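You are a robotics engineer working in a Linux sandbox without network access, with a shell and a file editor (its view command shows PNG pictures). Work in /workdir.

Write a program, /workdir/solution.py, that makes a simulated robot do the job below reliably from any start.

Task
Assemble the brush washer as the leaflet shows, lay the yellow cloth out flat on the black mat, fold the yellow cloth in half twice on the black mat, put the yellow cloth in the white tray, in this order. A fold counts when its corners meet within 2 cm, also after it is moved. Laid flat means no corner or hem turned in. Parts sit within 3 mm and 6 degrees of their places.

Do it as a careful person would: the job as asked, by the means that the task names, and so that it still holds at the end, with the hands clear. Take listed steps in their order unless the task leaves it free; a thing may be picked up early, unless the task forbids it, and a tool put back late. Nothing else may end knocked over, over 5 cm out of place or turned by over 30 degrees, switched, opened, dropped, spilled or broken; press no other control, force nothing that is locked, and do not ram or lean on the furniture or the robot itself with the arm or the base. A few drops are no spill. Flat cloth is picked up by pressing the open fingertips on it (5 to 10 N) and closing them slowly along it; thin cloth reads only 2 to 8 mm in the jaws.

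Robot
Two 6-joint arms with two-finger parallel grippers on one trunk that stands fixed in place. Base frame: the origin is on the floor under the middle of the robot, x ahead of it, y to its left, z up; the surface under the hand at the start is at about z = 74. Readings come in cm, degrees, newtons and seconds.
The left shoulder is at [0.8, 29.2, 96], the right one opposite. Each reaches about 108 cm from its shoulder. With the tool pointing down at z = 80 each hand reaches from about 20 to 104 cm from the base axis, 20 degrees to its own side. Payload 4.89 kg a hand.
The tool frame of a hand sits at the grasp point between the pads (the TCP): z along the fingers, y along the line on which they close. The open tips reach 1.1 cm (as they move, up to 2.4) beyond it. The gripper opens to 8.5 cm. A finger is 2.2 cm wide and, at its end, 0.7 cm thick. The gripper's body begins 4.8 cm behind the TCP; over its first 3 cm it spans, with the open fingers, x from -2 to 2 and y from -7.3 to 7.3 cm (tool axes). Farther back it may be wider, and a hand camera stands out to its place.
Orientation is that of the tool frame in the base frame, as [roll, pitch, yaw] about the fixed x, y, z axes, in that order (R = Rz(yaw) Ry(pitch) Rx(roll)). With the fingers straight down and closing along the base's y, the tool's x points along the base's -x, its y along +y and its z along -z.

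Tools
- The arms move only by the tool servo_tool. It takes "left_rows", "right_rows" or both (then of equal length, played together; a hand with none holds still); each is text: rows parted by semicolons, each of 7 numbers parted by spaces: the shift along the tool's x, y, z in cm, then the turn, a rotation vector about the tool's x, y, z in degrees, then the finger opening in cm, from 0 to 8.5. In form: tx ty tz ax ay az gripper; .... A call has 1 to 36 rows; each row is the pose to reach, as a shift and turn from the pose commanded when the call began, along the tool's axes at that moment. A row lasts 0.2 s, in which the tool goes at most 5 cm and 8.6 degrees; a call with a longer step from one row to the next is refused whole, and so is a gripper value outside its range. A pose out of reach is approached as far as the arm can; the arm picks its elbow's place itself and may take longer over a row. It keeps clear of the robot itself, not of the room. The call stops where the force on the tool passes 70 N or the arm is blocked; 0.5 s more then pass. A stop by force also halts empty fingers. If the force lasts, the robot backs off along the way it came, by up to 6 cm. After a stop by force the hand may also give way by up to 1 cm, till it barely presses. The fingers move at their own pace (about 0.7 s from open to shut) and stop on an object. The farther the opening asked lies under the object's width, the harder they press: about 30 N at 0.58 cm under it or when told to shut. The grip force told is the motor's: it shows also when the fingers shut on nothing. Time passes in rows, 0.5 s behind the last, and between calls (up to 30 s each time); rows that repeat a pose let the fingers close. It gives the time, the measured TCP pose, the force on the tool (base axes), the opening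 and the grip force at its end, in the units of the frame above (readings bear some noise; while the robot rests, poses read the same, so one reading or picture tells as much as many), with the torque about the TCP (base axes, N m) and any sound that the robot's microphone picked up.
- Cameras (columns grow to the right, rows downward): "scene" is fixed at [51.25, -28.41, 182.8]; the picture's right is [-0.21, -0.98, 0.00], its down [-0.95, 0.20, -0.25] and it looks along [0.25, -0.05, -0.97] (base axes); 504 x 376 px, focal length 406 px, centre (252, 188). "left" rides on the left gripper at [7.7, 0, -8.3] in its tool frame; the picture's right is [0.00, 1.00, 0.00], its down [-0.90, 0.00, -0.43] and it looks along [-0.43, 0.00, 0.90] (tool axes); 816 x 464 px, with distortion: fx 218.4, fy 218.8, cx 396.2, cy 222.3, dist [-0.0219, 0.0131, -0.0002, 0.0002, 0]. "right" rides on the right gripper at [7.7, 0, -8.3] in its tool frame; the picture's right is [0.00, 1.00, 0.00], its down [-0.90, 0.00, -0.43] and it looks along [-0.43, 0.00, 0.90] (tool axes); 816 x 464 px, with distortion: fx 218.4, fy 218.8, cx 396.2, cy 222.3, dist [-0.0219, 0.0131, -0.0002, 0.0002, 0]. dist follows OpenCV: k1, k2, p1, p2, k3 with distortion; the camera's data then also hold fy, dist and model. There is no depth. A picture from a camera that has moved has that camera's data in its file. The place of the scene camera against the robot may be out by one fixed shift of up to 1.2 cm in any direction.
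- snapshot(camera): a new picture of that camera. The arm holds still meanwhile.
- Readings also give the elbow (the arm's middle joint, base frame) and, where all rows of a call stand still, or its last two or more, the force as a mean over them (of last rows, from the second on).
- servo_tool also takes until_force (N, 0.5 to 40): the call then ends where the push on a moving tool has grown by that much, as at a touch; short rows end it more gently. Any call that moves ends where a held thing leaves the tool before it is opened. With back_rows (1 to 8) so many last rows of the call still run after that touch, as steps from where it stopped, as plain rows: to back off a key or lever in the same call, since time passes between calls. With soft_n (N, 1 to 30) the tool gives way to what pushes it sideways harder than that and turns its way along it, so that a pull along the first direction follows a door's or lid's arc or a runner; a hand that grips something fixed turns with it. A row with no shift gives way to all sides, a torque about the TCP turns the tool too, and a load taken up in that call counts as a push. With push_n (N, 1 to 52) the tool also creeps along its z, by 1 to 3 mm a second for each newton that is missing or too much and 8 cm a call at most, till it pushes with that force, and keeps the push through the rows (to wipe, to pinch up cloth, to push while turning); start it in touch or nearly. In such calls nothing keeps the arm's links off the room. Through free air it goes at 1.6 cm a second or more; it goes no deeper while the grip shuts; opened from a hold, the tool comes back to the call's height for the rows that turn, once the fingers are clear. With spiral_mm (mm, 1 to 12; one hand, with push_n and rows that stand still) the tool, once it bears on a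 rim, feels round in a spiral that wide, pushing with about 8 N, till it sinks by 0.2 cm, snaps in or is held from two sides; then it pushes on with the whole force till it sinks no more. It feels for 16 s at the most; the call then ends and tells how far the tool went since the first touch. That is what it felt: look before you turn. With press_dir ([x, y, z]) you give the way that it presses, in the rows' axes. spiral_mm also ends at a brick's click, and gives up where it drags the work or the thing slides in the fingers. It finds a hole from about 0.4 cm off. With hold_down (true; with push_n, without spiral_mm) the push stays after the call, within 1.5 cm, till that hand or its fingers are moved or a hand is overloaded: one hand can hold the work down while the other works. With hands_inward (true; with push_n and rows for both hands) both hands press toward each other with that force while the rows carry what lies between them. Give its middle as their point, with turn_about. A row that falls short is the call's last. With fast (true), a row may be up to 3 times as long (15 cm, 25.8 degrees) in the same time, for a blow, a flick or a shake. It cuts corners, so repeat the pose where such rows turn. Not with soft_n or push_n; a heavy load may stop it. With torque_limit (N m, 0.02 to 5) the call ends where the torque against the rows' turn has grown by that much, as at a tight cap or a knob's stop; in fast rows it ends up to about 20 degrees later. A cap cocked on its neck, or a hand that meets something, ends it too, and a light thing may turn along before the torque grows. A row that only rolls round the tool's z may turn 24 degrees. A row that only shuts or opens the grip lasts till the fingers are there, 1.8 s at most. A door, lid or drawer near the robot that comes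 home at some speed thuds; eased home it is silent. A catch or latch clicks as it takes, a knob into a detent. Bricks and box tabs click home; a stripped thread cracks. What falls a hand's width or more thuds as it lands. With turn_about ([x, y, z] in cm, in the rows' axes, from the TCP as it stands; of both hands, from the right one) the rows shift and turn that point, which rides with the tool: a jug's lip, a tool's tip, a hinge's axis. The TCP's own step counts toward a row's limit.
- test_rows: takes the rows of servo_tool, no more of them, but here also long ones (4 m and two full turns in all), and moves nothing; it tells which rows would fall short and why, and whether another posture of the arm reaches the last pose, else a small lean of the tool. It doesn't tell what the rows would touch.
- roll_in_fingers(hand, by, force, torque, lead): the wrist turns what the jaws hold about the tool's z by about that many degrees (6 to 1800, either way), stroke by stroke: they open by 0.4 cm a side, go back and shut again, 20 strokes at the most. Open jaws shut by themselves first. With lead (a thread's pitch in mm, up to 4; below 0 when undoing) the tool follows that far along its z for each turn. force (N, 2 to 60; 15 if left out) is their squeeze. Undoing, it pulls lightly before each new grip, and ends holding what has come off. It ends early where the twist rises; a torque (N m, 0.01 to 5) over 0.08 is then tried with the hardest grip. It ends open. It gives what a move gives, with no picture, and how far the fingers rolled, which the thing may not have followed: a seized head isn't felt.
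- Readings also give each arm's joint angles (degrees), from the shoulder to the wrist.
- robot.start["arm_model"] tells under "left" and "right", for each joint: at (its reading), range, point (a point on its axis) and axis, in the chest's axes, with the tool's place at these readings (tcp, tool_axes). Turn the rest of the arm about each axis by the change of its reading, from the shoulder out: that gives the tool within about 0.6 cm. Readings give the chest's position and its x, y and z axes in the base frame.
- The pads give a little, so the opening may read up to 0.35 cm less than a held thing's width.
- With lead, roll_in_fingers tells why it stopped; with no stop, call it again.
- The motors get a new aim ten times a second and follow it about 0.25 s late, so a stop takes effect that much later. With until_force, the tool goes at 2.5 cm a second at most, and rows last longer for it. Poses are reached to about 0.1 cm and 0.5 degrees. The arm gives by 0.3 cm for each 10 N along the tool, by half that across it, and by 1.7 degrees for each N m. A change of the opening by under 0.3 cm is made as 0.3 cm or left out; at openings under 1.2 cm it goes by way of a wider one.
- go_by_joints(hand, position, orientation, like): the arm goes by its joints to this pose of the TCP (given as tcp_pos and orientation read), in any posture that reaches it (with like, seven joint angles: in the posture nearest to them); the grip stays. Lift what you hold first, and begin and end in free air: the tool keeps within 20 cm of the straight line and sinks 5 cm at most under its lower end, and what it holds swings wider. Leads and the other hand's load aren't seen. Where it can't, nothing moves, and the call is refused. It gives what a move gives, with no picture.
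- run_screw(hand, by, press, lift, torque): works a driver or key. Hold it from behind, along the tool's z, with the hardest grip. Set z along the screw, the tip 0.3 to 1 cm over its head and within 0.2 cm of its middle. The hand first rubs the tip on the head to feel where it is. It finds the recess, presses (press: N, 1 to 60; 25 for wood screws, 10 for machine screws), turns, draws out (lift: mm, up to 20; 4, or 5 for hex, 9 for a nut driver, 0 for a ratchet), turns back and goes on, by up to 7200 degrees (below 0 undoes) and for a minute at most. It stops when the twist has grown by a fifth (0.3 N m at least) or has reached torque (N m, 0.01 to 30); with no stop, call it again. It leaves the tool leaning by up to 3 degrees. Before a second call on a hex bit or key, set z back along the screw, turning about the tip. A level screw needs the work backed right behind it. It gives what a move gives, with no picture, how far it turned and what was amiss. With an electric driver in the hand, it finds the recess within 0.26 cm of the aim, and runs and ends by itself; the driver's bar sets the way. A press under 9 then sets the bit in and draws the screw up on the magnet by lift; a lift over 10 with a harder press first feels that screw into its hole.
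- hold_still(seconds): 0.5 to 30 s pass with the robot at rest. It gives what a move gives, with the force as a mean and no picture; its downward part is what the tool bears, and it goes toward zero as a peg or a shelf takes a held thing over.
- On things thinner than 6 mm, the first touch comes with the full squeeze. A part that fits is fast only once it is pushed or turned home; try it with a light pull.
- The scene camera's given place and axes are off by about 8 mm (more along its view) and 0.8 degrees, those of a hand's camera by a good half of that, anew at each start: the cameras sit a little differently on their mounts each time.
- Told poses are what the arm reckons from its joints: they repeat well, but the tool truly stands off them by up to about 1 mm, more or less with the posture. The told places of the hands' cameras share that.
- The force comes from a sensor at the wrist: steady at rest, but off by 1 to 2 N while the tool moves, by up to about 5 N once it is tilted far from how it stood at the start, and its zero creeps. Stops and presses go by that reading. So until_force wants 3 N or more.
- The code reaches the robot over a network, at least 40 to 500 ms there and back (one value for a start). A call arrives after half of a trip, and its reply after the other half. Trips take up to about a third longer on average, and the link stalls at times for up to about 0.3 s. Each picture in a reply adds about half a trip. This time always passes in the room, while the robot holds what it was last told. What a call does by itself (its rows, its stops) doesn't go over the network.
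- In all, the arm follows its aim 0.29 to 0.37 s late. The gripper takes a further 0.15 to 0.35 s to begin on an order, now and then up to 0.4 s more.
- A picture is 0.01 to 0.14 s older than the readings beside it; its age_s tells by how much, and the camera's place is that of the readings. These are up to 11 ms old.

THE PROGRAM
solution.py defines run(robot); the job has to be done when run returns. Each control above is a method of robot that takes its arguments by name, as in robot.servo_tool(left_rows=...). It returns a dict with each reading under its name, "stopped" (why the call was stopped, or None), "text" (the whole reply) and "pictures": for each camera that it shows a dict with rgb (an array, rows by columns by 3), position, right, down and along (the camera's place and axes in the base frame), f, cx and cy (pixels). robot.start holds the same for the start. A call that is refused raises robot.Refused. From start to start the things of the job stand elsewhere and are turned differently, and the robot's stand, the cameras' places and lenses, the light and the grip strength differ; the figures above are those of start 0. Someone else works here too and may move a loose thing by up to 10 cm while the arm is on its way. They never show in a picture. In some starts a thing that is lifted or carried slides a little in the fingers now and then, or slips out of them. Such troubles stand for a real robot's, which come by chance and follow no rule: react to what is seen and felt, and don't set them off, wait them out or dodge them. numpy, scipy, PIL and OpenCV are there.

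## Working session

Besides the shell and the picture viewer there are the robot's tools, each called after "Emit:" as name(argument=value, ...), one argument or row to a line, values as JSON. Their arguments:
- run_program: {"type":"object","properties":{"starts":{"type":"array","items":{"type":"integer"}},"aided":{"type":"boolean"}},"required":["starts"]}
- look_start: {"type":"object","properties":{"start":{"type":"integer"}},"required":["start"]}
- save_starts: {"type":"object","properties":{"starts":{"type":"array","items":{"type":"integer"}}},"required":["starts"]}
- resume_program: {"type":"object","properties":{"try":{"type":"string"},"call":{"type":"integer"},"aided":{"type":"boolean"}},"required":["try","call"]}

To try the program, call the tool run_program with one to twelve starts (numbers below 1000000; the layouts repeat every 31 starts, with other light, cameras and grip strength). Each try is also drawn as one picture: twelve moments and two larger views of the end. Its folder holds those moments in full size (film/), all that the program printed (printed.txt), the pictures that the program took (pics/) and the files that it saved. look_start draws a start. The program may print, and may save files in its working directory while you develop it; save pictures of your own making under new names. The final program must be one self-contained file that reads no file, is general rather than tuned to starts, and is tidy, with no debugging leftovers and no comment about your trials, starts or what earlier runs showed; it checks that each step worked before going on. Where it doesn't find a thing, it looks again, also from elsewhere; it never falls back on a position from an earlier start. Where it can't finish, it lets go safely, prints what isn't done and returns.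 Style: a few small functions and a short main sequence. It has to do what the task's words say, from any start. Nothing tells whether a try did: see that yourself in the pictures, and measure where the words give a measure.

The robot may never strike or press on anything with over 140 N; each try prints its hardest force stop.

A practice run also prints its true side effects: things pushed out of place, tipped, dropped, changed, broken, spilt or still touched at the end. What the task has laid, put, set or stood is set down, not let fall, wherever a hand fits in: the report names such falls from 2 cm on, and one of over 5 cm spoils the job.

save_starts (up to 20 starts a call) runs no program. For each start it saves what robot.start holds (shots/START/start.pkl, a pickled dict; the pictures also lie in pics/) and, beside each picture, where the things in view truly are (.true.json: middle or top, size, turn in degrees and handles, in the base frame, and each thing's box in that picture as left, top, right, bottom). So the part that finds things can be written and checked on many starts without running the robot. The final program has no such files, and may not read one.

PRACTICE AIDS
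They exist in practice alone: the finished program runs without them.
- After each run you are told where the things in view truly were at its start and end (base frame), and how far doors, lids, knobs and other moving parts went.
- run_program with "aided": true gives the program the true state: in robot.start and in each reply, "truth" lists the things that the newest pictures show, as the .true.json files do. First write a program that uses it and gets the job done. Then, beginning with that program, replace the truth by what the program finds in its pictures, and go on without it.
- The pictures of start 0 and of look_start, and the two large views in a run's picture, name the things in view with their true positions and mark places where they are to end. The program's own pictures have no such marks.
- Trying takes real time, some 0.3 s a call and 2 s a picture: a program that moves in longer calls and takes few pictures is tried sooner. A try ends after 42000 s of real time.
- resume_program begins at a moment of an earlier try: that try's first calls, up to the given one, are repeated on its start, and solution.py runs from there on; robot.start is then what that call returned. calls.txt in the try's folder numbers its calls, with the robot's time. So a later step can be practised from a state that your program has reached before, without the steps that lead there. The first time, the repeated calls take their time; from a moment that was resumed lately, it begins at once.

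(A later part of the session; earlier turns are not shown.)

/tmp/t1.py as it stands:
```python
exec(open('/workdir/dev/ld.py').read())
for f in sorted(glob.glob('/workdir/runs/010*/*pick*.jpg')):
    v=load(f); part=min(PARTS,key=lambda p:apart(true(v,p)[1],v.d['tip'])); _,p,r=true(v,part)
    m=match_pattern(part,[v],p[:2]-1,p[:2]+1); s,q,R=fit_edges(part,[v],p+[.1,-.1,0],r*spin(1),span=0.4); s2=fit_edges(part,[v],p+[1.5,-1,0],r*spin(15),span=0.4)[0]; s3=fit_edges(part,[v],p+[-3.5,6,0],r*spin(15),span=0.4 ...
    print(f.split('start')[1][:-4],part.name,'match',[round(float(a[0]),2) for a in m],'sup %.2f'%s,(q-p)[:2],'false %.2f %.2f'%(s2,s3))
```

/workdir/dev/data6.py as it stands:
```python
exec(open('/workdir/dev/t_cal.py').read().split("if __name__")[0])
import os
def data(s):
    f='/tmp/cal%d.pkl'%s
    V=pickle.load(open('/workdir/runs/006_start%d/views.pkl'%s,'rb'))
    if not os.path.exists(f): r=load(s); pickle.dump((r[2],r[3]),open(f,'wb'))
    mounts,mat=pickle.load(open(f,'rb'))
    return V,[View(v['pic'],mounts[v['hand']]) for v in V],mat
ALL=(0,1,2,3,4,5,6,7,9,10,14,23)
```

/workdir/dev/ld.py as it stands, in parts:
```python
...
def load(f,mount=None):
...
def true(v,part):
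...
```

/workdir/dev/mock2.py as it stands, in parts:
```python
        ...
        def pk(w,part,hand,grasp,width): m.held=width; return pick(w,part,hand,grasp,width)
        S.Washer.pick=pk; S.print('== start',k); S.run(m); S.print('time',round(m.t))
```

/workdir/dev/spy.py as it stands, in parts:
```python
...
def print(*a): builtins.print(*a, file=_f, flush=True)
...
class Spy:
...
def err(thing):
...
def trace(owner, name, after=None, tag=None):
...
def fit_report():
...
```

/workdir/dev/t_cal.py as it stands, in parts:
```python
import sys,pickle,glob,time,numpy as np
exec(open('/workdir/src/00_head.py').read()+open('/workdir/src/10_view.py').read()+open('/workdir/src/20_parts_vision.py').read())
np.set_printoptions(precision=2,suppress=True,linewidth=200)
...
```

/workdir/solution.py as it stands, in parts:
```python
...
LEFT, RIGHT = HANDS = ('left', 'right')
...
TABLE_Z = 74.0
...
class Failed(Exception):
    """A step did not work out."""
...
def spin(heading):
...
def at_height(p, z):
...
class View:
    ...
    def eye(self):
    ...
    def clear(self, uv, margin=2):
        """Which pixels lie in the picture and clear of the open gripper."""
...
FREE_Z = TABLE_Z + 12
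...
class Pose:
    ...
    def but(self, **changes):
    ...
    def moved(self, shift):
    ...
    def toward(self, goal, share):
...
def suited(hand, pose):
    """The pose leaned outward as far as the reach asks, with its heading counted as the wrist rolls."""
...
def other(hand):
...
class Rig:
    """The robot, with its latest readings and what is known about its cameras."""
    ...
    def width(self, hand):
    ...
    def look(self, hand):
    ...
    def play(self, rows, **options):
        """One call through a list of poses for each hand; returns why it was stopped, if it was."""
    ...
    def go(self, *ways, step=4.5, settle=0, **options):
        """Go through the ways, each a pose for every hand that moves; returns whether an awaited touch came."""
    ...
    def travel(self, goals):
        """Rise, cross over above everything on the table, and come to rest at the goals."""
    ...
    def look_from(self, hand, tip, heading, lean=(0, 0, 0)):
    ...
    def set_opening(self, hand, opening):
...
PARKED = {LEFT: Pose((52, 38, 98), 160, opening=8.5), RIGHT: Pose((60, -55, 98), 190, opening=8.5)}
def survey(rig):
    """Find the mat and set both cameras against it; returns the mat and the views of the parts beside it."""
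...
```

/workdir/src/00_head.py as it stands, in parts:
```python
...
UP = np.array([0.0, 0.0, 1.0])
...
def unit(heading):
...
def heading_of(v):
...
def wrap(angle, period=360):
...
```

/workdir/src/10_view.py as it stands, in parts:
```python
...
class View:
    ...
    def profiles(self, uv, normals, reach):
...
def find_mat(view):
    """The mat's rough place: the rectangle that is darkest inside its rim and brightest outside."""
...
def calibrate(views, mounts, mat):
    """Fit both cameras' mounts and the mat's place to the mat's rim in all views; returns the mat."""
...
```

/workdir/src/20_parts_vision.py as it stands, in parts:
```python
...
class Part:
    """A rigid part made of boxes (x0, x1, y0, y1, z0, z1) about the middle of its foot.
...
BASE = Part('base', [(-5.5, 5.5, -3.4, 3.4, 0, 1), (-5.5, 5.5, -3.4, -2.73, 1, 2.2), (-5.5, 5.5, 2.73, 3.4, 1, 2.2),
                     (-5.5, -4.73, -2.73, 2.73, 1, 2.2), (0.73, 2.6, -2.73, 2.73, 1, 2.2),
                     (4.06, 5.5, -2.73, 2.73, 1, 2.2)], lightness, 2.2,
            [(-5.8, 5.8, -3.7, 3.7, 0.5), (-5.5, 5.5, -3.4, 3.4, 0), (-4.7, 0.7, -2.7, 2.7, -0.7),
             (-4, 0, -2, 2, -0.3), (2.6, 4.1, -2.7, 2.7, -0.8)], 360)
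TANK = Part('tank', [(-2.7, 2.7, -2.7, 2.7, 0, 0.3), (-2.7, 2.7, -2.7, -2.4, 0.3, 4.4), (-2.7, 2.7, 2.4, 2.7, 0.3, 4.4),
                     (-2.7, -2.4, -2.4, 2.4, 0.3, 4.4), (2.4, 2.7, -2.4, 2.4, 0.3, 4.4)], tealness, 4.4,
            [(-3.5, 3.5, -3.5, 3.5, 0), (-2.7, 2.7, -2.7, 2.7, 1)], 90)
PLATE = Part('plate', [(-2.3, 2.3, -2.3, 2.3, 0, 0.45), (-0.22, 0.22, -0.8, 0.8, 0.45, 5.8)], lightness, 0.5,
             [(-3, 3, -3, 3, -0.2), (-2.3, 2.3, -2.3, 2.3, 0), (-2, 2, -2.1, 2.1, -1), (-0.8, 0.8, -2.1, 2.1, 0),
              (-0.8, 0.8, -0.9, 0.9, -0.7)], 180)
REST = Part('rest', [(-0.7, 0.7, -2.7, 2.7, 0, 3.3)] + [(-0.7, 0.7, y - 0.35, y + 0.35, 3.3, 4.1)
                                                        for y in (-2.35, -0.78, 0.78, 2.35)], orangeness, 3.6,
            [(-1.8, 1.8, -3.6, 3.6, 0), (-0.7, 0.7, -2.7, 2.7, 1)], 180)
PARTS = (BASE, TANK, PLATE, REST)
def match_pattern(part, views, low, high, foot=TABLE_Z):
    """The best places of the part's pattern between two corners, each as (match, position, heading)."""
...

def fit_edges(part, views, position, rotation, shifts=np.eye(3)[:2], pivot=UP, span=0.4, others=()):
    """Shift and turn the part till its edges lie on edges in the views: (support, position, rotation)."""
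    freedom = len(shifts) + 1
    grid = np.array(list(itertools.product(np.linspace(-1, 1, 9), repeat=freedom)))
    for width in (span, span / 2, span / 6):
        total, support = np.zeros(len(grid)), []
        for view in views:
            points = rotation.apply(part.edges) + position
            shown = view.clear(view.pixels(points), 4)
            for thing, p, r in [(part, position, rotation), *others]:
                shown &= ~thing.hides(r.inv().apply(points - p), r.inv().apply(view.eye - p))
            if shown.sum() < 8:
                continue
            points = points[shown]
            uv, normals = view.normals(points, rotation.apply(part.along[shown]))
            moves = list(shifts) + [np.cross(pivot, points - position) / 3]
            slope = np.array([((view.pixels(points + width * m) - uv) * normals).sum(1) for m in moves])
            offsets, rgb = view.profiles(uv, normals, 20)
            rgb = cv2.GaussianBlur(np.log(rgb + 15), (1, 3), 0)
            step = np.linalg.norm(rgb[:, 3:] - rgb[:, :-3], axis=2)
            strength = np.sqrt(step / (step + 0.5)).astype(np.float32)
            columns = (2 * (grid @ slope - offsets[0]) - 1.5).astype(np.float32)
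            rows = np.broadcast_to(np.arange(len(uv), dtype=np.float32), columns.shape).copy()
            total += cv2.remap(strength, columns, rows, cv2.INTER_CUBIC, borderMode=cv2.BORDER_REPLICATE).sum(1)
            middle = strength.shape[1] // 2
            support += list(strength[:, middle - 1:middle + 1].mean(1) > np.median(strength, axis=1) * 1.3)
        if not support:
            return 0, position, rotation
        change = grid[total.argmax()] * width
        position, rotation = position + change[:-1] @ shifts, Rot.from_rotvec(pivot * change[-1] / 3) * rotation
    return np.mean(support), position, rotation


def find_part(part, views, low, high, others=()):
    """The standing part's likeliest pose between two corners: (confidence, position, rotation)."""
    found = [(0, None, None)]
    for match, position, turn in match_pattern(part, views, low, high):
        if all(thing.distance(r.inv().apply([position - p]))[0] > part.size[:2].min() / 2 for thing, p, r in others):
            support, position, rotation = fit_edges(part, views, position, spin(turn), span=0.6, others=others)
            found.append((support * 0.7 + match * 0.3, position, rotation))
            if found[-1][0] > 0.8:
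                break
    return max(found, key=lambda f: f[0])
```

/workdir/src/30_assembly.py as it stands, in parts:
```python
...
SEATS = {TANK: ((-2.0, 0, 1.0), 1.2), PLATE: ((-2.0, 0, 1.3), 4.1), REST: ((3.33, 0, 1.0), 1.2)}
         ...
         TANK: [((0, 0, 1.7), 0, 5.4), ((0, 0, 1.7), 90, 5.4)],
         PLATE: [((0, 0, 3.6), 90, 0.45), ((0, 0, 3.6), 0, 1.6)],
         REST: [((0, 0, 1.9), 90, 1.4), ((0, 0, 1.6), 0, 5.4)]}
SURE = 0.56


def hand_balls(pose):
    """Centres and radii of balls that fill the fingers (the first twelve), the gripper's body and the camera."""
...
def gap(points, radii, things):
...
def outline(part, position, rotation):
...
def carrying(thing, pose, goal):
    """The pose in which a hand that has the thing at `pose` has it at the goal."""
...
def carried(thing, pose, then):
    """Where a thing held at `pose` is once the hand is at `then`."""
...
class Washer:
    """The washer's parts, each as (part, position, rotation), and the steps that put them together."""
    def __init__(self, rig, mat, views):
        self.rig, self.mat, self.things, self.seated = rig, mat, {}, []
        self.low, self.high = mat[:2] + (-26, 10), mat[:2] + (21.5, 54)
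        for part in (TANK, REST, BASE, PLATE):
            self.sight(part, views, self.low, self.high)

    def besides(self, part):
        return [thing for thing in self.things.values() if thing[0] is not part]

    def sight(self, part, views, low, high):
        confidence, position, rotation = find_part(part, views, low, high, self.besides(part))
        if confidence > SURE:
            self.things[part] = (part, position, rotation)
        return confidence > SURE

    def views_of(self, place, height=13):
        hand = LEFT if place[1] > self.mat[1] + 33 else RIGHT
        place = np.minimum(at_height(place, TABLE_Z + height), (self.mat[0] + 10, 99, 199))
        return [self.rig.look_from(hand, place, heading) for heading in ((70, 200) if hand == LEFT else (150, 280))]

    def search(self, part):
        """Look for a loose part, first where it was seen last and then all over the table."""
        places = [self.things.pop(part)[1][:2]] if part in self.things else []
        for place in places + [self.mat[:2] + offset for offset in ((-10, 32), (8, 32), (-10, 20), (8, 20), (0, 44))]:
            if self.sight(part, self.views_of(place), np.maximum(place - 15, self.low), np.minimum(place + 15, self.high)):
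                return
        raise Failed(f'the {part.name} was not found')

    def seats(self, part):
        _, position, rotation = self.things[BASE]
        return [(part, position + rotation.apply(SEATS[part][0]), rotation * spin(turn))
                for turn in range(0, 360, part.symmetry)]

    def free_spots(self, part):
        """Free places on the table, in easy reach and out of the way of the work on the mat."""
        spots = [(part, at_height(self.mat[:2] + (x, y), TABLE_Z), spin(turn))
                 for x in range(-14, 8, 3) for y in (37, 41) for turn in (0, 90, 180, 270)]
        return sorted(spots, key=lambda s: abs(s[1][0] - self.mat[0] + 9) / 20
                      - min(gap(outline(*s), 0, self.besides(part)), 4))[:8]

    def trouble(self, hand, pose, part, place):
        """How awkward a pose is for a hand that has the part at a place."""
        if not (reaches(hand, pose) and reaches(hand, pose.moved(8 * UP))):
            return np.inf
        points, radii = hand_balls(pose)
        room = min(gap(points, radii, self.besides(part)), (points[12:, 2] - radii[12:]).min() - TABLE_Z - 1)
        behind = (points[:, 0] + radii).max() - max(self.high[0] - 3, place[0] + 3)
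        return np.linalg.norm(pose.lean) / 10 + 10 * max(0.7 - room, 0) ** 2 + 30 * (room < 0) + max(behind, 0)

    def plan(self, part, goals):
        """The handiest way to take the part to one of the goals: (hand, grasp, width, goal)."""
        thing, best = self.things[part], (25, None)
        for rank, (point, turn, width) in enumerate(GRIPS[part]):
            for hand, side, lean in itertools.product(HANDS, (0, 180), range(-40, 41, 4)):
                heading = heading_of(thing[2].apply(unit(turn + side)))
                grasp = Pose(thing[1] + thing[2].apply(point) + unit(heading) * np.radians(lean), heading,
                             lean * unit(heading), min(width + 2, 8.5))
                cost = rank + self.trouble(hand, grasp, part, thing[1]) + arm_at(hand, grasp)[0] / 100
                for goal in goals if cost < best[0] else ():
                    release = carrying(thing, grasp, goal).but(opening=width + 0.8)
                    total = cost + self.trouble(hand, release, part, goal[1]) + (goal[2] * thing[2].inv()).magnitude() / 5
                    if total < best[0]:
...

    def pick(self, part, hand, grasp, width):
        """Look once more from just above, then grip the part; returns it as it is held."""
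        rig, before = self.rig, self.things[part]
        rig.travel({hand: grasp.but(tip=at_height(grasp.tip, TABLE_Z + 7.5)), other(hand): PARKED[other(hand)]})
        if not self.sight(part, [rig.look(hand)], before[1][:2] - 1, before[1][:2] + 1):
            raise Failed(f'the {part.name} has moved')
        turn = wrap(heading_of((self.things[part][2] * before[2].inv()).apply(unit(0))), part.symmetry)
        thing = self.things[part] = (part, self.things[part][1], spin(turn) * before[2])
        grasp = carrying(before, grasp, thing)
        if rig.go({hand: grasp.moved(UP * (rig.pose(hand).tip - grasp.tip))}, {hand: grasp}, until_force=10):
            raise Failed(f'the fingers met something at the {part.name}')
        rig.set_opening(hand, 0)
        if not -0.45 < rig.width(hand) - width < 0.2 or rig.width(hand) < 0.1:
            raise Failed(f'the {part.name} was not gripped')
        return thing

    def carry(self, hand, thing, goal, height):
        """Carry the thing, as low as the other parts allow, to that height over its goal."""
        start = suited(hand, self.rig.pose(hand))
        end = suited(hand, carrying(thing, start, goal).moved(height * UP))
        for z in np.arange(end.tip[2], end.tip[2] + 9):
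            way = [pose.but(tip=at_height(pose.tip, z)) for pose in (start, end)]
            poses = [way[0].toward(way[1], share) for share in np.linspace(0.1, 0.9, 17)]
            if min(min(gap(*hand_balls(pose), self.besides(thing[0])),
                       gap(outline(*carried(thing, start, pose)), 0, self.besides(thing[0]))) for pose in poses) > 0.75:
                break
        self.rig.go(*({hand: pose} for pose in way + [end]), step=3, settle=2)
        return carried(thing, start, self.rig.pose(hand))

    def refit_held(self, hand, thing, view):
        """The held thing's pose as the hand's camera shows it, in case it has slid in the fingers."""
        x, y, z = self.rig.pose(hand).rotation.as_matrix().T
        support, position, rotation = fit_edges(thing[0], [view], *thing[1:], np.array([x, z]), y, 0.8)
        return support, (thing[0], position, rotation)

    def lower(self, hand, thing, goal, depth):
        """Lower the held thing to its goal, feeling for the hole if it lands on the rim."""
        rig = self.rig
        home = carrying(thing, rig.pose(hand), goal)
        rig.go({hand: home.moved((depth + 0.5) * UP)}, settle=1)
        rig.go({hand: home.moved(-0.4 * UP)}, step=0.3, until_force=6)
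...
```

View /workdir/viz/a.png

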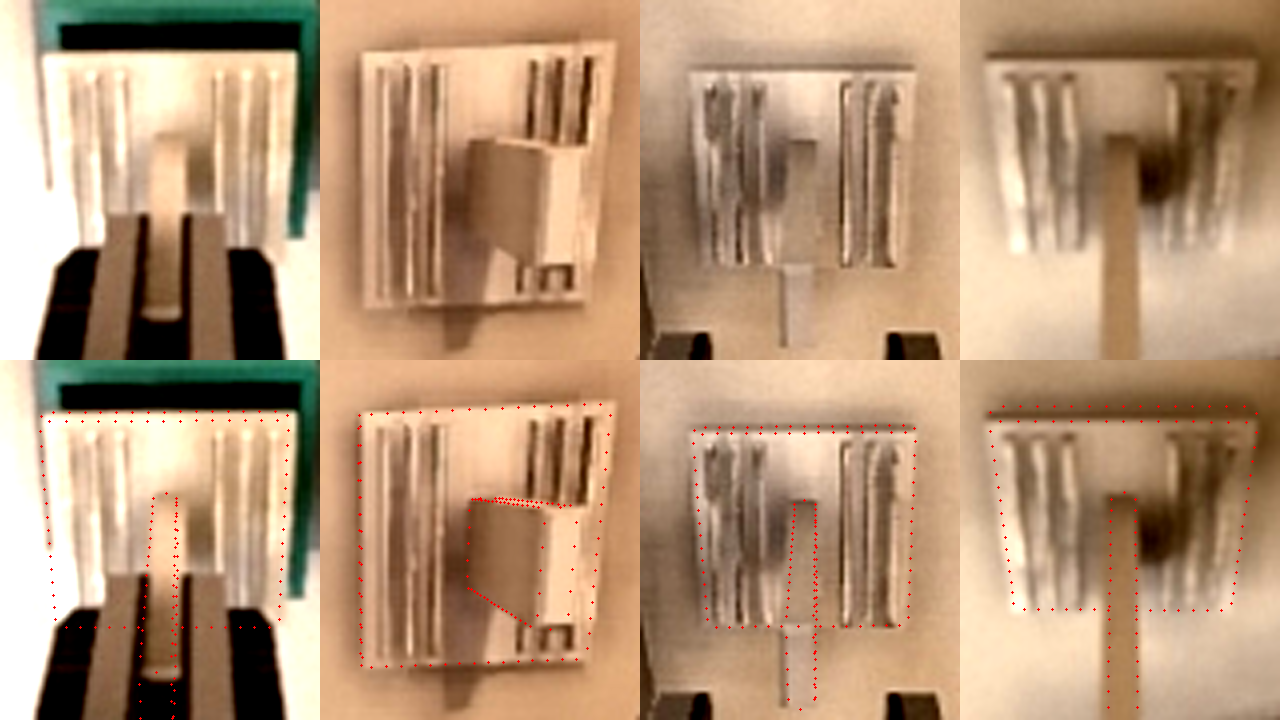

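```bash
cd /workdir && python3 - <<'E'
p='src/20_parts_vision.py'; s=open(p).read()
s=s.replace("""PLATE = Part('plate', [(-2.3, 2.3, -2.3, 2.3, 0, 0.45), (-0.22, 0.22, -0.8, 0.8, 0.45, 5.8)], lightness, 0.5,""",
"""PLATE = Part('plate', [(-2.3, 2.3, -2.3, 2.3, 0, 0.45), (-0.3, 0.3, -0.8, 0.8, 0.45, 5.8), (-1.95, -0.8, -2, 2, 0.45, 0.5),
                       (0.8, 1.95, -2, 2, 0.45, 0.5)], lightness, 0.5,""")
s=s.replace("np.linspace(-1, 1, 9), repeat=freedom","np.linspace(-1, 1, int(2500 ** (1 / freedom)) | 1), repeat=freedom")
s=s.replace("view.profiles(uv, normals, 20)","view.profiles(uv, normals, 30)")
s=s.replace("for width in (span, span / 2, span / 6):","for width in (span, span / 4):")
open(p,'w').write(s)
E
python3 /tmp/t1.py | grep plate; python3 dev/t_parts.py "[4,5,12,17]"
cat > /tmp/t3.py <<'E'
exec(open('/workdir/dev/ld.py').read())
rng=np.random.default_rng(0)
for f in sorted(glob.glob('/workdir/runs/010*/*move*.jpg')):
    v=load(f); part=min(PARTS,key=lambda p:np.linalg.norm(true(v,p)[1]+UP*2-v.d['tip'])+9*(true(v,p)[1][2]<74.2)); _,p,r=true(v,part)
    R=Rot.from_euler('xyz',v.d['readings'][v.hand+'_orientation'],degrees=True); x,y,z=R.as_matrix().T; o=''
    for dz in (0,0.9):
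        for sh,pv in (([UP],y*0),([UP],y),([UP,x],y*0)):
            s,q,Q=fit_edges(part,[v],p+UP*dz+rng.normal(0,0.05,3),r,np.array(sh),pv,1.5); o+=' | %.2f z%5.2f x%5.2f %2.0f'%(s,(q-p)[2],(q-p)@x,np.degrees((Q*r.inv()).magnitude()))
    print('%-14s %-5s'%(f.split('start')[1][:-4],part.name),o)
E
python3 /tmp/t3.py
```

```text
2/019_pick_l plate match [0.49] sup 0.71 [ 0.18 -0.05] false 0.42 0.16
24/019_pick_l plate match [0.4] sup 0.79 [-0.03  0.05] false 0.42 0.30
25/019_pick_l plate match [0.57] sup 0.70 [ 0.07 -0.07] false 0.37 0.34
3/019_pick_l plate match [0.42] sup 0.73 [-0.1  -0.02] false 0.49 0.31
4/019_pick_l plate match [0.49] sup 0.67 [ 0.2  -0.03] false 0.39 0.26
6/017_pick_l plate match [0.62] sup 0.76 [-0.07  0.12] false 0.39 0.25
 0 | t 0.90  0.05 -0.05  0.1 | r 0.81 -0.03 -0.08 -1.3 | b 0.87  0.10  0.02 -0.6 | p 0.72  0.12 -0.03  0.3 5.4s
 1 | t 0.93  0.07 -0.03 -0.0 | r 0.69 -0.05 -0.08 -0.5 | b 0.82 -0.00 -0.05  0.5 | p 0.72 -0.08 -0.03 -0.1 6.4s
 2 | t 0.89  0.30  0.17 -0.4 | r 0.76 -0.05 -0.03 -0.2 | b 0.89  0.07  0.07 -0.5 | p 0.70  0.07  0.12  0.9 6.5s
 3 | t 0.96  0.07 -0.03  0.4 | r 0.78 -0.08 -0.08 -0.4 | b 0.92  0.10 -0.15 -0.1 | p 0.75 -0.00 -0.18  0.0 6.0s
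 4 | t 0.91 -0.00 -0.00 -0.1 | r 0.77 -0.00 -0.03 -2.3 | b 0.83  0.10 -0.00 -0.5 | p 0.63 -0.08  0.10  2.0 5.5s
 5 | t 0.95  0.10 -0.08 -0.6 | r 0.76 -0.13 -0.03  0.9 | b 0.88  0.05 -0.00 -0.1 | p 0.62  0.05 -0.00 -1.8 4.3s
 6 | t 0.82 -0.08  0.07  0.0 | r 0.75  0.10  0.17  0.0 | b 0.89 -0.05  0.12 -0.1 | p 0.64  3.30  7.05  4.1 4.0s
 7 | t 0.90 -0.05  0.05 -0.4 | r 0.77 -0.08  0.05 -1.5 | b 0.89 -0.05  0.07 -0.1 | p 0.61  0.05 -0.00 -1.4 4.2s
 9 | t 0.89 -0.00  0.05  0.6 | r 0.78 -0.03  0.02 -0.3 | b 0.87 -0.08  0.02 -0.0 | p 0.71 -0.03  0.10 -0.8 5.5s
10 | t 0.93 -0.05  0.05  0.0 | r 0.79 -0.10  0.02  0.6 | b 0.83 -0.13 -0.00  0.0 | p 0.66 -0.05 -0.00 -0.6 4.3s
14 | t 0.94  0.12 -0.15 -0.1 | r 0.69  0.25 -0.15 -1.6 | b 0.88 -0.00 -0.08  0.0 | p 0.56  0.05 -0.15 -0.5 5.6s
23 | t 0.93 -0.00 -0.08  0.0 | r 0.84 -0.05 -0.05  0.1 | b 0.90 -0.08 -0.08  0.1 | p 0.68  0.07 -0.10  1.4 5.7s
13/012_move_l  base   | 0.74 z-0.16 x-0.01  0 | 0.89 z 0.21 x-0.01  3 | 0.65 z-0.04 x 0.06  0 | 0.75 z-0.01 x 0.06  0 | 0.64 z 0.48 x 0.11  2 | 0.68 z-0.05 x 0.04  0
2/012_move_r   base   | 0.63 z 0.58 x 0.05  0 | 0.84 z 0.18 x-0.03  1 | 0.76 z 0.15 x-0.06  0 | 0.66 z 0.28 x-0.02  0 | 0.81 z 0.05 x-0.01  1 | 0.76 z 0.17 x-0.05  0
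2/016_move_l   tank   | 0.77 z 0.26 x-0.08  0 | 0.76 z-0.46 x 0.12 12 | 0.85 z-0.04 x-0.20  0 | 1.00 z 0.25 x-0.09  0 | 0.97 z-0.04 x-0.07  3 | 0.77 z-0.28 x-0.30  0
20/014_move_r  base   | 0.75 z 0.16 x-0.02  0 | 0.93 z 0.07 x 0.06  2 | 0.90 z 0.34 x 0.06  0 | 0.59 z 0.17 x-0.02  0 | 0.45 z 0.38 x-0.06  2 | 0.54 z 0.56 x 0.12  0
20/018_move_l  tank   | 0.85 z-0.09 x-0.03  0 | 0.65 z-0.36 x-0.03  5 | 0.75 z-0.30 x-0.15  0 | 0.65 z-0.05 x-0.02  0 | 0.66 z 0.24 x 0.03  1 | 0.74 z-0.08 x-0.04  0
24/012_move_l  base   | 0.83 z-0.02 x-0.01  0 | 0.98 z 0.10 x-0.04  1 | 0.98 z 0.12 x 0.01  0 | 0.61 z-0.07 x-0.07  0 | 0.66 z 0.07 x-0.01  0 | 0.59 z 0.06 x-0.00  0
24/016_move_l  tank   | 0.97 z-0.13 x-0.11  0 | 1.00 z 0.16 x 0.01  0 | 0.79 z 0.51 x 0.16  0 | 0.68 z 0.07 x 0.04  0 | 0.55 z 0.02 x 0.04  1 | 0.78 z 0.05 x-0.01  0
25/012_move_l  base   | 0.88 z 0.20 x 0.01  0 | 0.96 z 0.04 x 0.04  1 | 0.66 z 0.02 x-0.08  0 | 0.34 z 0.06 x-0.07  0 | 0.54 z 0.21 x 0.06  1 | 0.40 z 0.48 x 0.08  0
25/016_move_l  tank   | 1.00 z 0.08 x-0.02  0 | 0.53 z-0.35 x-0.04  6 | 0.63 z 0.83 x 0.25  0 | 0.52 z-0.81 x-0.00  0 | 0.57 z-0.16 x-0.01  2 | 0.80 z 0.89 x 0.34  0
3/012_move_r   base   | 0.91 z 0.39 x 0.03  0 | 0.95 z 0.02 x 0.00  2 | 0.94 z 0.24 x-0.02  0 | 0.73 z 0.32 x-0.00  0 | 0.90 z 0.08 x-0.03  1 | 0.74 z 0.26 x-0.05  0
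3/016_move_l   tank   | 0.95 z 0.17 x-0.05  0 | 0.95 z 0.25 x-0.02  0 | 0.88 z 0.33 x 0.01  0 | 0.95 z 0.07 x-0.10  0 | 1.00 z 0.21 x-0.00  2 | 0.76 z-0.00 x-0.13  0
30/012_move_r  base   | 0.80 z 0.24 x-0.03  0 | 0.85 z 0.20 x 0.08  1 | 0.66 z 0.51 x 0.09  0 | 0.64 z 0.32 x 0.03  0 | 0.27 z 0.88 x-0.11 10 | 0.74 z 0.49 x 0.07  0
4/012_move_r   base   | 0.75 z 0.17 x-0.06  0 | 0.82 z 0.12 x-0.19  1 | 0.47 z 0.05 x 0.62  0 | 0.23 z 0.11 x-0.10  0 | 0.48 z 0.18 x-0.04  0 | 0.25 z 2.72 x-1.31  0
4/016_move_r   tank   | 0.85 z 0.03 x-0.06  0 | 0.83 z-0.27 x-0.15  1 | 0.95 z 0.04 x-0.08  0 | 0.65 z 0.32 x 0.09  0 | 0.77 z-0.09 x 0.13  6 | 0.55 z 1.08 x 0.25  0
6/014_move_r   tank   | 0.75 z 0.42 x 0.01  0 | 0.86 z-0.22 x 0.00  7 | 0.92 z 0.47 x 0.05  0 | 0.88 z 0.49 x 0.06  0 | 0.84 z-0.29 x-0.03  7 | 0.57 z 2.30 x 0.94  0
6/018_move_l   plate  | 0.71 z-0.46 x-0.09  0 | 0.44 z-1.04 x 0.03  9 | 0.46 z-0.75 x-0.15  0 | 0.64 z-0.42 x-0.05  0 | 0.42 z-0.94 x-0.00 18 | 0.47 z-0.96 x 0.28  0
6/022_move_r   rest   | 0.93 z 0.63 x-0.23  0 | 1.00 z 0.35 x-0.11 22 | 1.00 z 0.18 x-0.55  0 | 0.89 z 0.70 x-0.20  0 | 0.78 z 0.81 x-0.33 22 | 1.00 z 0.40 x-0.38  0
```

```bash
cd /workdir && cat > /tmp/t4.py <<'E'
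exec(open('/workdir/dev/ld.py').read())
for s in (2,3,4,6,10,13,14,20,21,24,25,30):
    fs=sorted(glob.glob('/workdir/runs/010_start%d/*.jpg'%s)); m={}
    for f in fs[11:]: m[f[-5]]=pickle.load(open(f[:-3]+'pkl','rb'))['mount']
    if len(m)<2:
        vs=[load(f) for f in fs[:11]]; mo={h:np.zeros(9) for h in HANDS}
        for v in vs: v.mount=mo[v.hand]
        calibrate(vs,mo,find_mat(vs[0])); m={h[0]:mo[h] for h in HANDS}
    pickle.dump(m,open('/workdir/runs/010_start%d/mounts.pk'%s,'wb'))
    vs=[load(f,m[f[-5]]) for f in fs[:11]]; oth=[]; o='%2d'%s
    for part in (TANK,REST,BASE,PLATE):
        _,p,r=true(vs[-1],part); c,q,R=find_part(part,vs[4:8],(53,-23),(100,21),oth); oth.append((part,q,R))
        o+=' | %s %.2f %5.2f %5.2f %4.1f'%(part.name[0],c,*(q-p)[:2],wrap(heading_of((R*r.inv()).apply(unit(0))),part.symmetry))
    print(o)
    if s==21:
        w=Washer.__new__(Washer); w.mat=np.array([78.8,-32.7,0]); w.things={t[0]:t for t in oth}
        print([(s[1][:2],round(gap(outline(*s),0,w.besides(BASE)),1)) for s in w.free_spots(BASE)])
E
python3 /tmp/t4.py
```

```text
 2 | t 0.88  0.22  0.20 -0.4 | r 0.77 -0.00 -0.03 -0.2 | b 0.91  0.07  0.10  0.0 | p 0.72  0.10  0.15 -0.0
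 3 | t 0.94  0.05 -0.08  0.4 | r 0.77 -0.08 -0.08 -0.6 | b 0.90  0.10 -0.15 -0.1 | p 0.74  0.05 -0.13 -0.4
 4 | t 0.89 -0.00 -0.03 -0.6 | r 0.78 -0.03 -0.03 -0.9 | b 0.83  0.10 -0.03 -0.0 | p 0.64 -0.03  0.05  0.6
 6 | t 0.86 -0.10  0.05 -0.5 | r 0.76  0.02  0.15  1.0 | b 0.91 -0.03  0.12 -0.1 | p 0.72 -0.08  0.07 -0.4
10 | t 0.93 -0.08  0.02  0.0 | r 0.84 -0.10 -0.00  0.6 | b 0.85 -0.15 -0.00  0.0 | p 0.64 -0.03 -0.00 -0.6
13 | t 0.90  0.02 -0.05  0.1 | r 0.83 -0.00 -0.08 -0.1 | b 0.89 -0.05  0.02 -0.6 | p 0.67 -0.05  0.05 -2.2
14 | t 0.96  0.05 -0.15 -0.1 | r 0.73  0.02 -0.15  0.3 | b 0.89  0.05 -0.10  0.5 | p 0.45 -26.23 -1.33 -50.2
20 | t 0.93  0.12  0.10 -0.1 | r 0.86  0.10 -0.00 -0.4 | b 0.49  0.75  2.35 -89.5 | p 0.73  0.15  0.05  0.4
21 | t 0.91 -0.00  0.05  0.0 | r 0.86 -0.03 -0.03 -0.4 | b 0.91  0.02  0.07  0.1 | p 0.65 -0.03 -0.00  0.6
[(array([85.8,  4.3]), np.float64(2.3)), (array([85.8,  4.3]), np.float64(2.3)), (array([85.8,  8.3]), np.float64(2.2)), (array([85.8,  8.3]), np.float64(2.2)), (array([85.8,  4.3]), np.float64(1.9)), (array([85.8,  4.3]), np.float64(1.9)), (array([67.8,  8.3]), np.float64(0.1)), (array([67.8,  4.3]), np.float64(0.1))]
24 | t 0.94  0.05  0.02  0.1 | r 0.82 -0.05  0.02  0.1 | b 0.80 -0.10 -0.03 -0.5 | p 0.73  0.05  0.05  1.0
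25 | t 0.86  0.02 -0.05 -0.5 | r 0.82 -0.15 -0.00 -0.4 | b 0.89  0.05  0.05 -0.0 | p 0.71  0.07 -0.03 -1.0
30 | t 0.90  0.12  0.02 -0.5 | r 0.78  0.05  0.02  0.9 | b 0.90 -0.05  0.05  0.1 | p 0.69  0.02  0.05 -0.4
```

```bash
cd /workdir && python3 - <<'E'
p='src/30_assembly.py'; s=open(p).read()
s=s.replace("PLATE: [((0, 0, 3.6), 90, 0.45), ((0, 0, 3.6), 0, 1.6)]","PLATE: [((0, 0, 3.6), 0, 1.6), ((0, 0, 3.6), 90, 0.6)]")
s=s.replace("SURE = 0.56\n","SURE = 0.56\nHOVER = 2.0\n")
a=s.index("    def besides(self, part):"); b=s.index("    def trouble(")
s=s[:a]+'''    def besides(self, part):
        return [thing for thing in self.things.values() if thing[0] is not part]

    def sight(self, part, views, low, high):
        confidence, position, rotation = find_part(part, views, low, high, self.besides(part))
        if confidence > SURE:
            self.things[part] = (part, position, rotation)
        return confidence > SURE

    def refit(self, thing, views, span=0.3):
        """How well the views bear out the thing's pose, and the thing in the pose that they show."""
        support, position, rotation = fit_edges(thing[0], views, *thing[1:], span, self.besides(thing[0]))
        return support, (thing[0], position, rotation)

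    def views_of(self, place):
        hand = LEFT if place[1] > self.mat[1] + 33 else RIGHT
        place = np.minimum(at_height(place, FREE_Z), (self.mat[0] + 10, 99, 199))
        return [self.rig.look_from(hand, place, heading) for heading in ((70, 200) if hand == LEFT else (150, 280))]

    def search(self, part, near):
        """Look for a loose part, first near a place and then all over the table."""
        for place in [near[:2]] + [self.mat[:2] + offset for offset in ((-10, 32), (8, 32), (-10, 18), (8, 18), (0, 44))]:
            if self.sight(part, self.views_of(place), np.maximum(place - 15, self.low), np.minimum(place + 15, self.high)):
                return
        raise Failed(f'the {part.name} was not found')

    def seats(self, part):
        _, position, rotation = self.things[BASE]
        return [(part, position + rotation.apply(SEATS[part][0]), rotation * spin(turn))
                for turn in range(0, 360, part.symmetry)]

    def free_spots(self, part):
        """The best free places on the table, in easy reach and out of the way of the work on the mat."""
        def cost(spot):
            room = min([gap(outline(*spot), 0, self.besides(part))]
                       + [gap(outline(*thing), 0, [spot]) for thing in self.besides(part)])
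            x, y = spot[1][:2] - self.mat[:2]
            return abs(x + 9) / 12 + max(36 - y, 0) / 2 - min(room, 3.5) + 9 * (room < 1.5)

        spots = sorted(((part, at_height(self.mat[:2] + (x, y), TABLE_Z), spin(turn)) for x in range(-14, 8, 3)
                        for y in (29, 33, 37, 41) for turn in range(0, 360, 45)), key=cost)
        return [spot for spot in spots[:12] if cost(spot) < cost(spots[0]) + 0.7]

'''+s[b:]
a=s.index("    def pick(")
s=s[:a]+'''    def pick(self, part, hand, grasp, width):
        """Look once more from just above, then grip the part; returns it as it is held."""
        rig, before = self.rig, self.things[part]
        rig.travel({hand: grasp.but(tip=at_height(grasp.tip, TABLE_Z + 7.5)), other(hand): PARKED[other(hand)]})
        support, (_, position, _) = self.refit(before, [rig.look(hand)])
        if support < SURE:
            raise Failed(f'the {part.name} has moved')
        shift = (position - before[1]) / 2
        if rig.go({hand: grasp.moved(shift)}, until_force=8):
            raise Failed(f'the fingers met something at the {part.name}')
        rig.play({hand: [rig.pose(hand).but(opening=max(width + extra, 0)) for extra in (0.7, 0.3, -0.1, -0.7, -0.7)]})
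        if not -0.35 < rig.width(hand) - width < 0.2:
            raise Failed(f'the {part.name} was not gripped')
        return part, before[1] + shift, before[2]

    def carry(self, hand, thing, goal, height):
        """Carry the thing, as low as the other parts allow, to that height over its goal; returns it there."""
        start = suited(hand, self.rig.pose(hand))
        end = suited(hand, carrying(thing, start, goal).moved(height * UP))
        obstacles = self.besides(thing[0])
        for z in np.arange(end.tip[2], end.tip[2] + 9):
            way = [pose.but(tip=at_height(pose.tip, z)) for pose in (start, end)]
            poses = [way[0].toward(way[1], share) for share in np.linspace(0.1, 0.9, 17)]
            swept = np.vstack([outline(*carried(thing, start, pose)) for pose in poses])
            if min(gap(*hand_balls(pose), obstacles) for pose in poses) > 0.75 and gap(swept, 0, obstacles) > HOVER - 0.3:
                break
        self.rig.go(*({hand: pose} for pose in way + [end]), step=2)
        return carried(thing, start, self.rig.pose(hand))

    def touch_down(self, hand, pose, drop):
        """Go to the pose and down from there till something bears; returns the height of that touch."""
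        self.rig.go({hand: pose}, step=1.5)
        self.rig.go({hand: pose.moved(-drop * UP)}, step=0.3, until_force=4)
        return self.bearing_height(hand)

    def bearing_height(self, hand):
        return self.rig.pose(hand).tip[2] + 0.006 * self.rig.readings[hand + '_ft_force'][2]

    def insert(self, hand, thing, goal):
        """Feel the rim first, since the part may have slid in the fingers; then sink it by the hole's depth."""
        rig, depth = self.rig, SEATS[thing[0]][1]
        above = carrying(thing, rig.pose(hand), goal).moved((depth + HOVER) * UP)
        rim = self.touch_down(hand, above.moved(self.things[BASE][2].apply([0.6, 0.5, 0])), HOVER + 0.9)
        if rim < above.tip[2] - HOVER - 0.5:
            raise Failed('the base is not where it was')
        rig.go({hand: rig.pose(hand).moved(0.7 * UP)})
        level = self.touch_down(hand, above.but(tip=at_height(above.tip, rim + 0.6)), depth + 1.2)
        press = dict(press_dir=above.rotation.inv().apply(-UP).round(3).tolist(), push_n=15)
        if rim - level < depth - 0.3:
            rig.play({hand: [rig.pose(hand)] * 3}, spiral_mm=4, **press)
        rig.play({hand: [rig.pose(hand)] * 4}, **press)
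        if abs(rim - self.bearing_height(hand) - depth) > 0.4:
            raise Failed(f'the {thing[0].name} did not go home')

    def set_down(self, hand, thing, goal):
        thing = self.carry(hand, thing, goal, HOVER)
        self.touch_down(hand, self.rig.pose(hand), HOVER + 1.5)

    def let_go(self, hand, opening):
        self.rig.set_opening(hand, min(opening, 8.5))
        pose = self.rig.pose(hand)
        self.rig.go({hand: pose.but(tip=at_height(pose.tip, FREE_Z))}, step=2)

    def move(self, part, goals):
        """Take the part to one of the goals; a part that will not go in is put back on the table."""
        rig, (hand, grasp, width, goal) = self.rig, self.plan(part, goals)
        held = None
        try:
            held, grasp = self.pick(part, hand, grasp, width), rig.pose(hand)
            if part is BASE:
                self.set_down(hand, held, goal)
            else:
                self.insert(hand, self.carry(hand, held, goal, SEATS[part][1] + HOVER), goal)
                self.seated.append(part)
            self.things[part] = goal
        except Failed:
            if held and rig.width(hand) > width - 0.35:
                rig.go({hand: rig.pose(hand).moved(HOVER * UP)})
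                self.set_down(hand, carried(held, grasp, rig.pose(hand)), held)
            del self.things[part]
            self.last_seen[part] = rig.pose(hand).tip
            raise
        finally:
            self.let_go(hand, width + 0.8 if held else grasp.opening)

    def inspect(self):
        """Look at the base, wherever it is now, and note which parts are in their seats."""
        place = self.things[BASE][1]
        views = self.views_of(place)
        for part in self.seated:
            self.things[part] = self.seats(part)[0]
        support, self.things[BASE] = self.refit(self.things[BASE], views, 0.6)
        if support < SURE:
            self.relocate(place, views)
        self.things[BASE] = self.refit(self.things[BASE], views, 0.2)[1]
        for part in list(self.seated):
            support, self.things[part] = self.refit(self.seats(part)[0], views, 0.15)
            if support < SURE - 0.1:
                self.seated.remove(part)
                self.last_seen[part] = self.things.pop(part)[1]

    def relocate(self, place, views):
        """Find a base that has been moved, by itself or else by the tank that sits in it."""
        for part in [BASE] + self.seated:
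            del self.things[part]
        for _, position, turn in match_pattern(TANK, views, place - 13, place + 13, TABLE_Z + 1)[:TANK in self.seated]:
            _, position, rotation = fit_edges(TANK, views, position, spin(turn), 0.6)
            self.things[TANK] = (TANK, position, rotation)
            bases = [(BASE, position - r.apply(SEATS[TANK][0]), r) for r in (rotation * spin(90 * k) for k in range(4))]
            self.things[BASE] = max((self.refit(base, views) for base in bases), key=lambda fit: fit[0])[1]
        if BASE not in self.things and not self.sight(BASE, views, place - 13, place + 13):
            self.search(BASE, place)

    def next_step(self):
        """Do the next step of the leaflet; returns whether none is left."""
        for part in (TANK, REST, BASE, PLATE):
            if part not in self.things:
                self.search(part, self.last_seen[part])
        x, y = self.things[BASE][1][:2] - self.mat[:2]
        if not self.base_ready and not (y > 36 and x < 6):
            self.move(BASE, self.free_spots(BASE))
        self.base_ready = True
        self.inspect()
        for part in SEATS:
            if part not in self.seated:
                if part in self.things:
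                    self.move(part, self.seats(part))
                return False
        return True

    def assemble(self):
        for _ in range(14):
            try:
                if self.next_step():
                    return
            except Failed as problem:
                print('Trying again:', problem)
        raise Failed('the brush washer is not fully assembled')
'''
s=s.replace("""self.rig, self.mat, self.things, self.seated = rig, mat, {}, []
""","""self.rig, self.mat, self.things, self.seated, self.base_ready = rig, mat, {}, [], False
        self.last_seen = dict.fromkeys(PARTS, mat[:2] + (0, 26))
""")
s=s.replace("cost = rank + self.trouble","cost = 2 * rank + self.trouble")
open(p,'w').write(s)
p='src/20_parts_vision.py'; s=open(p).read()
s=s.replace("shifts=np.eye(3)[:2], pivot=UP, span=0.4, others=()):","span, others=()):")
s=s.replace("""    freedom = len(shifts) + 1
    grid = np.array(list(itertools.product(np.linspace(-1, 1, int(2500 ** (1 / freedom)) | 1), repeat=freedom)))""","""    grid = np.array(list(itertools.product(np.linspace(-1, 1, 13), repeat=3)))""")
s=s.replace("moves = list(shifts) + [np.cross(pivot, points - position) / 3]","moves = [unit(0), unit(90), np.cross(UP, points - position) / 3]")
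s=s.replace("position + change[:-1] @ shifts, Rot.from_rotvec(pivot * change[-1] / 3) * rotation","position + at_height(change, 0), spin(np.degrees(change[2] / 3)) * rotation")
s=s.replace("span=0.6, others=others)","0.6, others)").replace("view.profiles(uv, normals, 30)","view.profiles(uv, normals, 20)")
open(p,'w').write(s)
E
cat > dev/trA.py <<'E'
trace(Washer, '__init__', lambda r, w, *a: [p.name for p in PARTS if p not in w.things])
trace(Washer, 'plan', lambda r, w, part, *a: (part.name, r[0][0], round(r[1].heading), round(np.linalg.norm(r[1].lean)), r[2]))
trace(Washer, 'pick', lambda r, w, part, hand, *a: (err(r), w.rig.width(hand)))
trace(Washer, 'search', lambda r, w, part, n: err(w.things[part]))
trace(Washer, 'relocate', lambda r, w, *a: err(w.things[BASE]))
TD = []
trace(Washer, 'touch_down', None); _td = Washer.touch_down
def _t(w, *a): TD.append(round(float(_td(w, *a)), 2)); return TD[-1]
Washer.touch_down = _t
trace(Washer, 'insert', lambda r, w, hand, thing, goal: 'rim-%.2f end-%.2f' % (TD[-2]-TD[-1], TD[-2]-w.bearing_height(hand)))
SUP = []; _rf = Washer.refit
def _r(w, *a): r = _rf(w, *a); SUP.append('%s%.2f' % (r[1][0].name[0], r[0])); return r
Washer.refit = _r
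def _sup(): s = ' '.join(SUP); SUP.clear(); return s
trace(Washer, 'inspect', lambda r, w: err(w.things[BASE]) + ' ' + _sup())
E
cat > dev/expA.py <<'E'
def run(robot):
    global SPY; SPY = Spy(robot); rig = Rig(SPY)
    try:
        mat, views = survey(rig); Washer(rig, mat, views).assemble()
    except Failed as e: print('GAVE UP', e)
    except Exception: print('CRASH', traceback.format_exc()[-400:])
    print('FIT', fit_report())
E
sed -i 's/S.Washer.pick=pk;/S.Washer.pick=pk; S.Washer.insert=lambda *a:0;/' dev/mock2.py
cat src/[0-3]*.py dev/spy.py dev/trA.py dev/expA.py > solution.py && time python3 dev/mock2.py 21 24 25 8 13 0 22 2; grep -E '==|plan|!!|CRASH|FAIL|time|Error|Try' /tmp/mock/log.txt | sed -E 's/#[0-9]+ t[0-9]+ plan //; s/array//; s/np.float64//g' | tr -d "'" | tr '\n' ' ' | sed 's/== start/\n/g; s/  */ /g' | cut -c1-250
```

```text
 21 (base, r, -48, 0, 6.8) (tank, l, -136, 0, 5.4) (plate, l, 142, 24, 1.6) (rest, l, 153, 0, 1.4) time 139 
 24 (base, l, 1, 0, 6.8) (tank, l, -82, 0, 5.4) (plate, l, 108, 0, 1.6) (rest, l, -173, 0, 1.4) time 144 
 25 (base, l, 166, 16, 6.8) (tank, r, -124, 0, 5.4) (plate, l, 176, 0, 1.6) (rest, l, -36, 0, 1.4) time 140 
 8 (base, l, 47, 12, 6.8) (tank, l, 118, 8, 5.4) (plate, l, 12, 0, 1.6) (rest, l, 8, 0, 1.4) time 149 
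 13 (base, l, 167, 0, 6.8) (tank, r, -167, 28, 5.4) (plate, r, -69, 0, 1.6) (rest, l, 42, 0, 1.4) time 138 
 0 (tank, r, -132, 0, 5.4) (plate, r, 149, 16, 1.6) (rest, l, -118, 0, 1.4) time 122 
 22 (tank, r, -91, 0, 5.4) (plate, l, -161, 4, 1.6) (rest, r, 176, 8, 5.4) time 119 
 2 (base, r, 80, 0, 6.8) (tank, l, 159, 20, 5.4) (plate, r, -139, 8, 1.6) (rest, l, -111, 0, 1.4) time 137 
real	0m9.135s
user	0m9.022s
sys	0m0.275s
```

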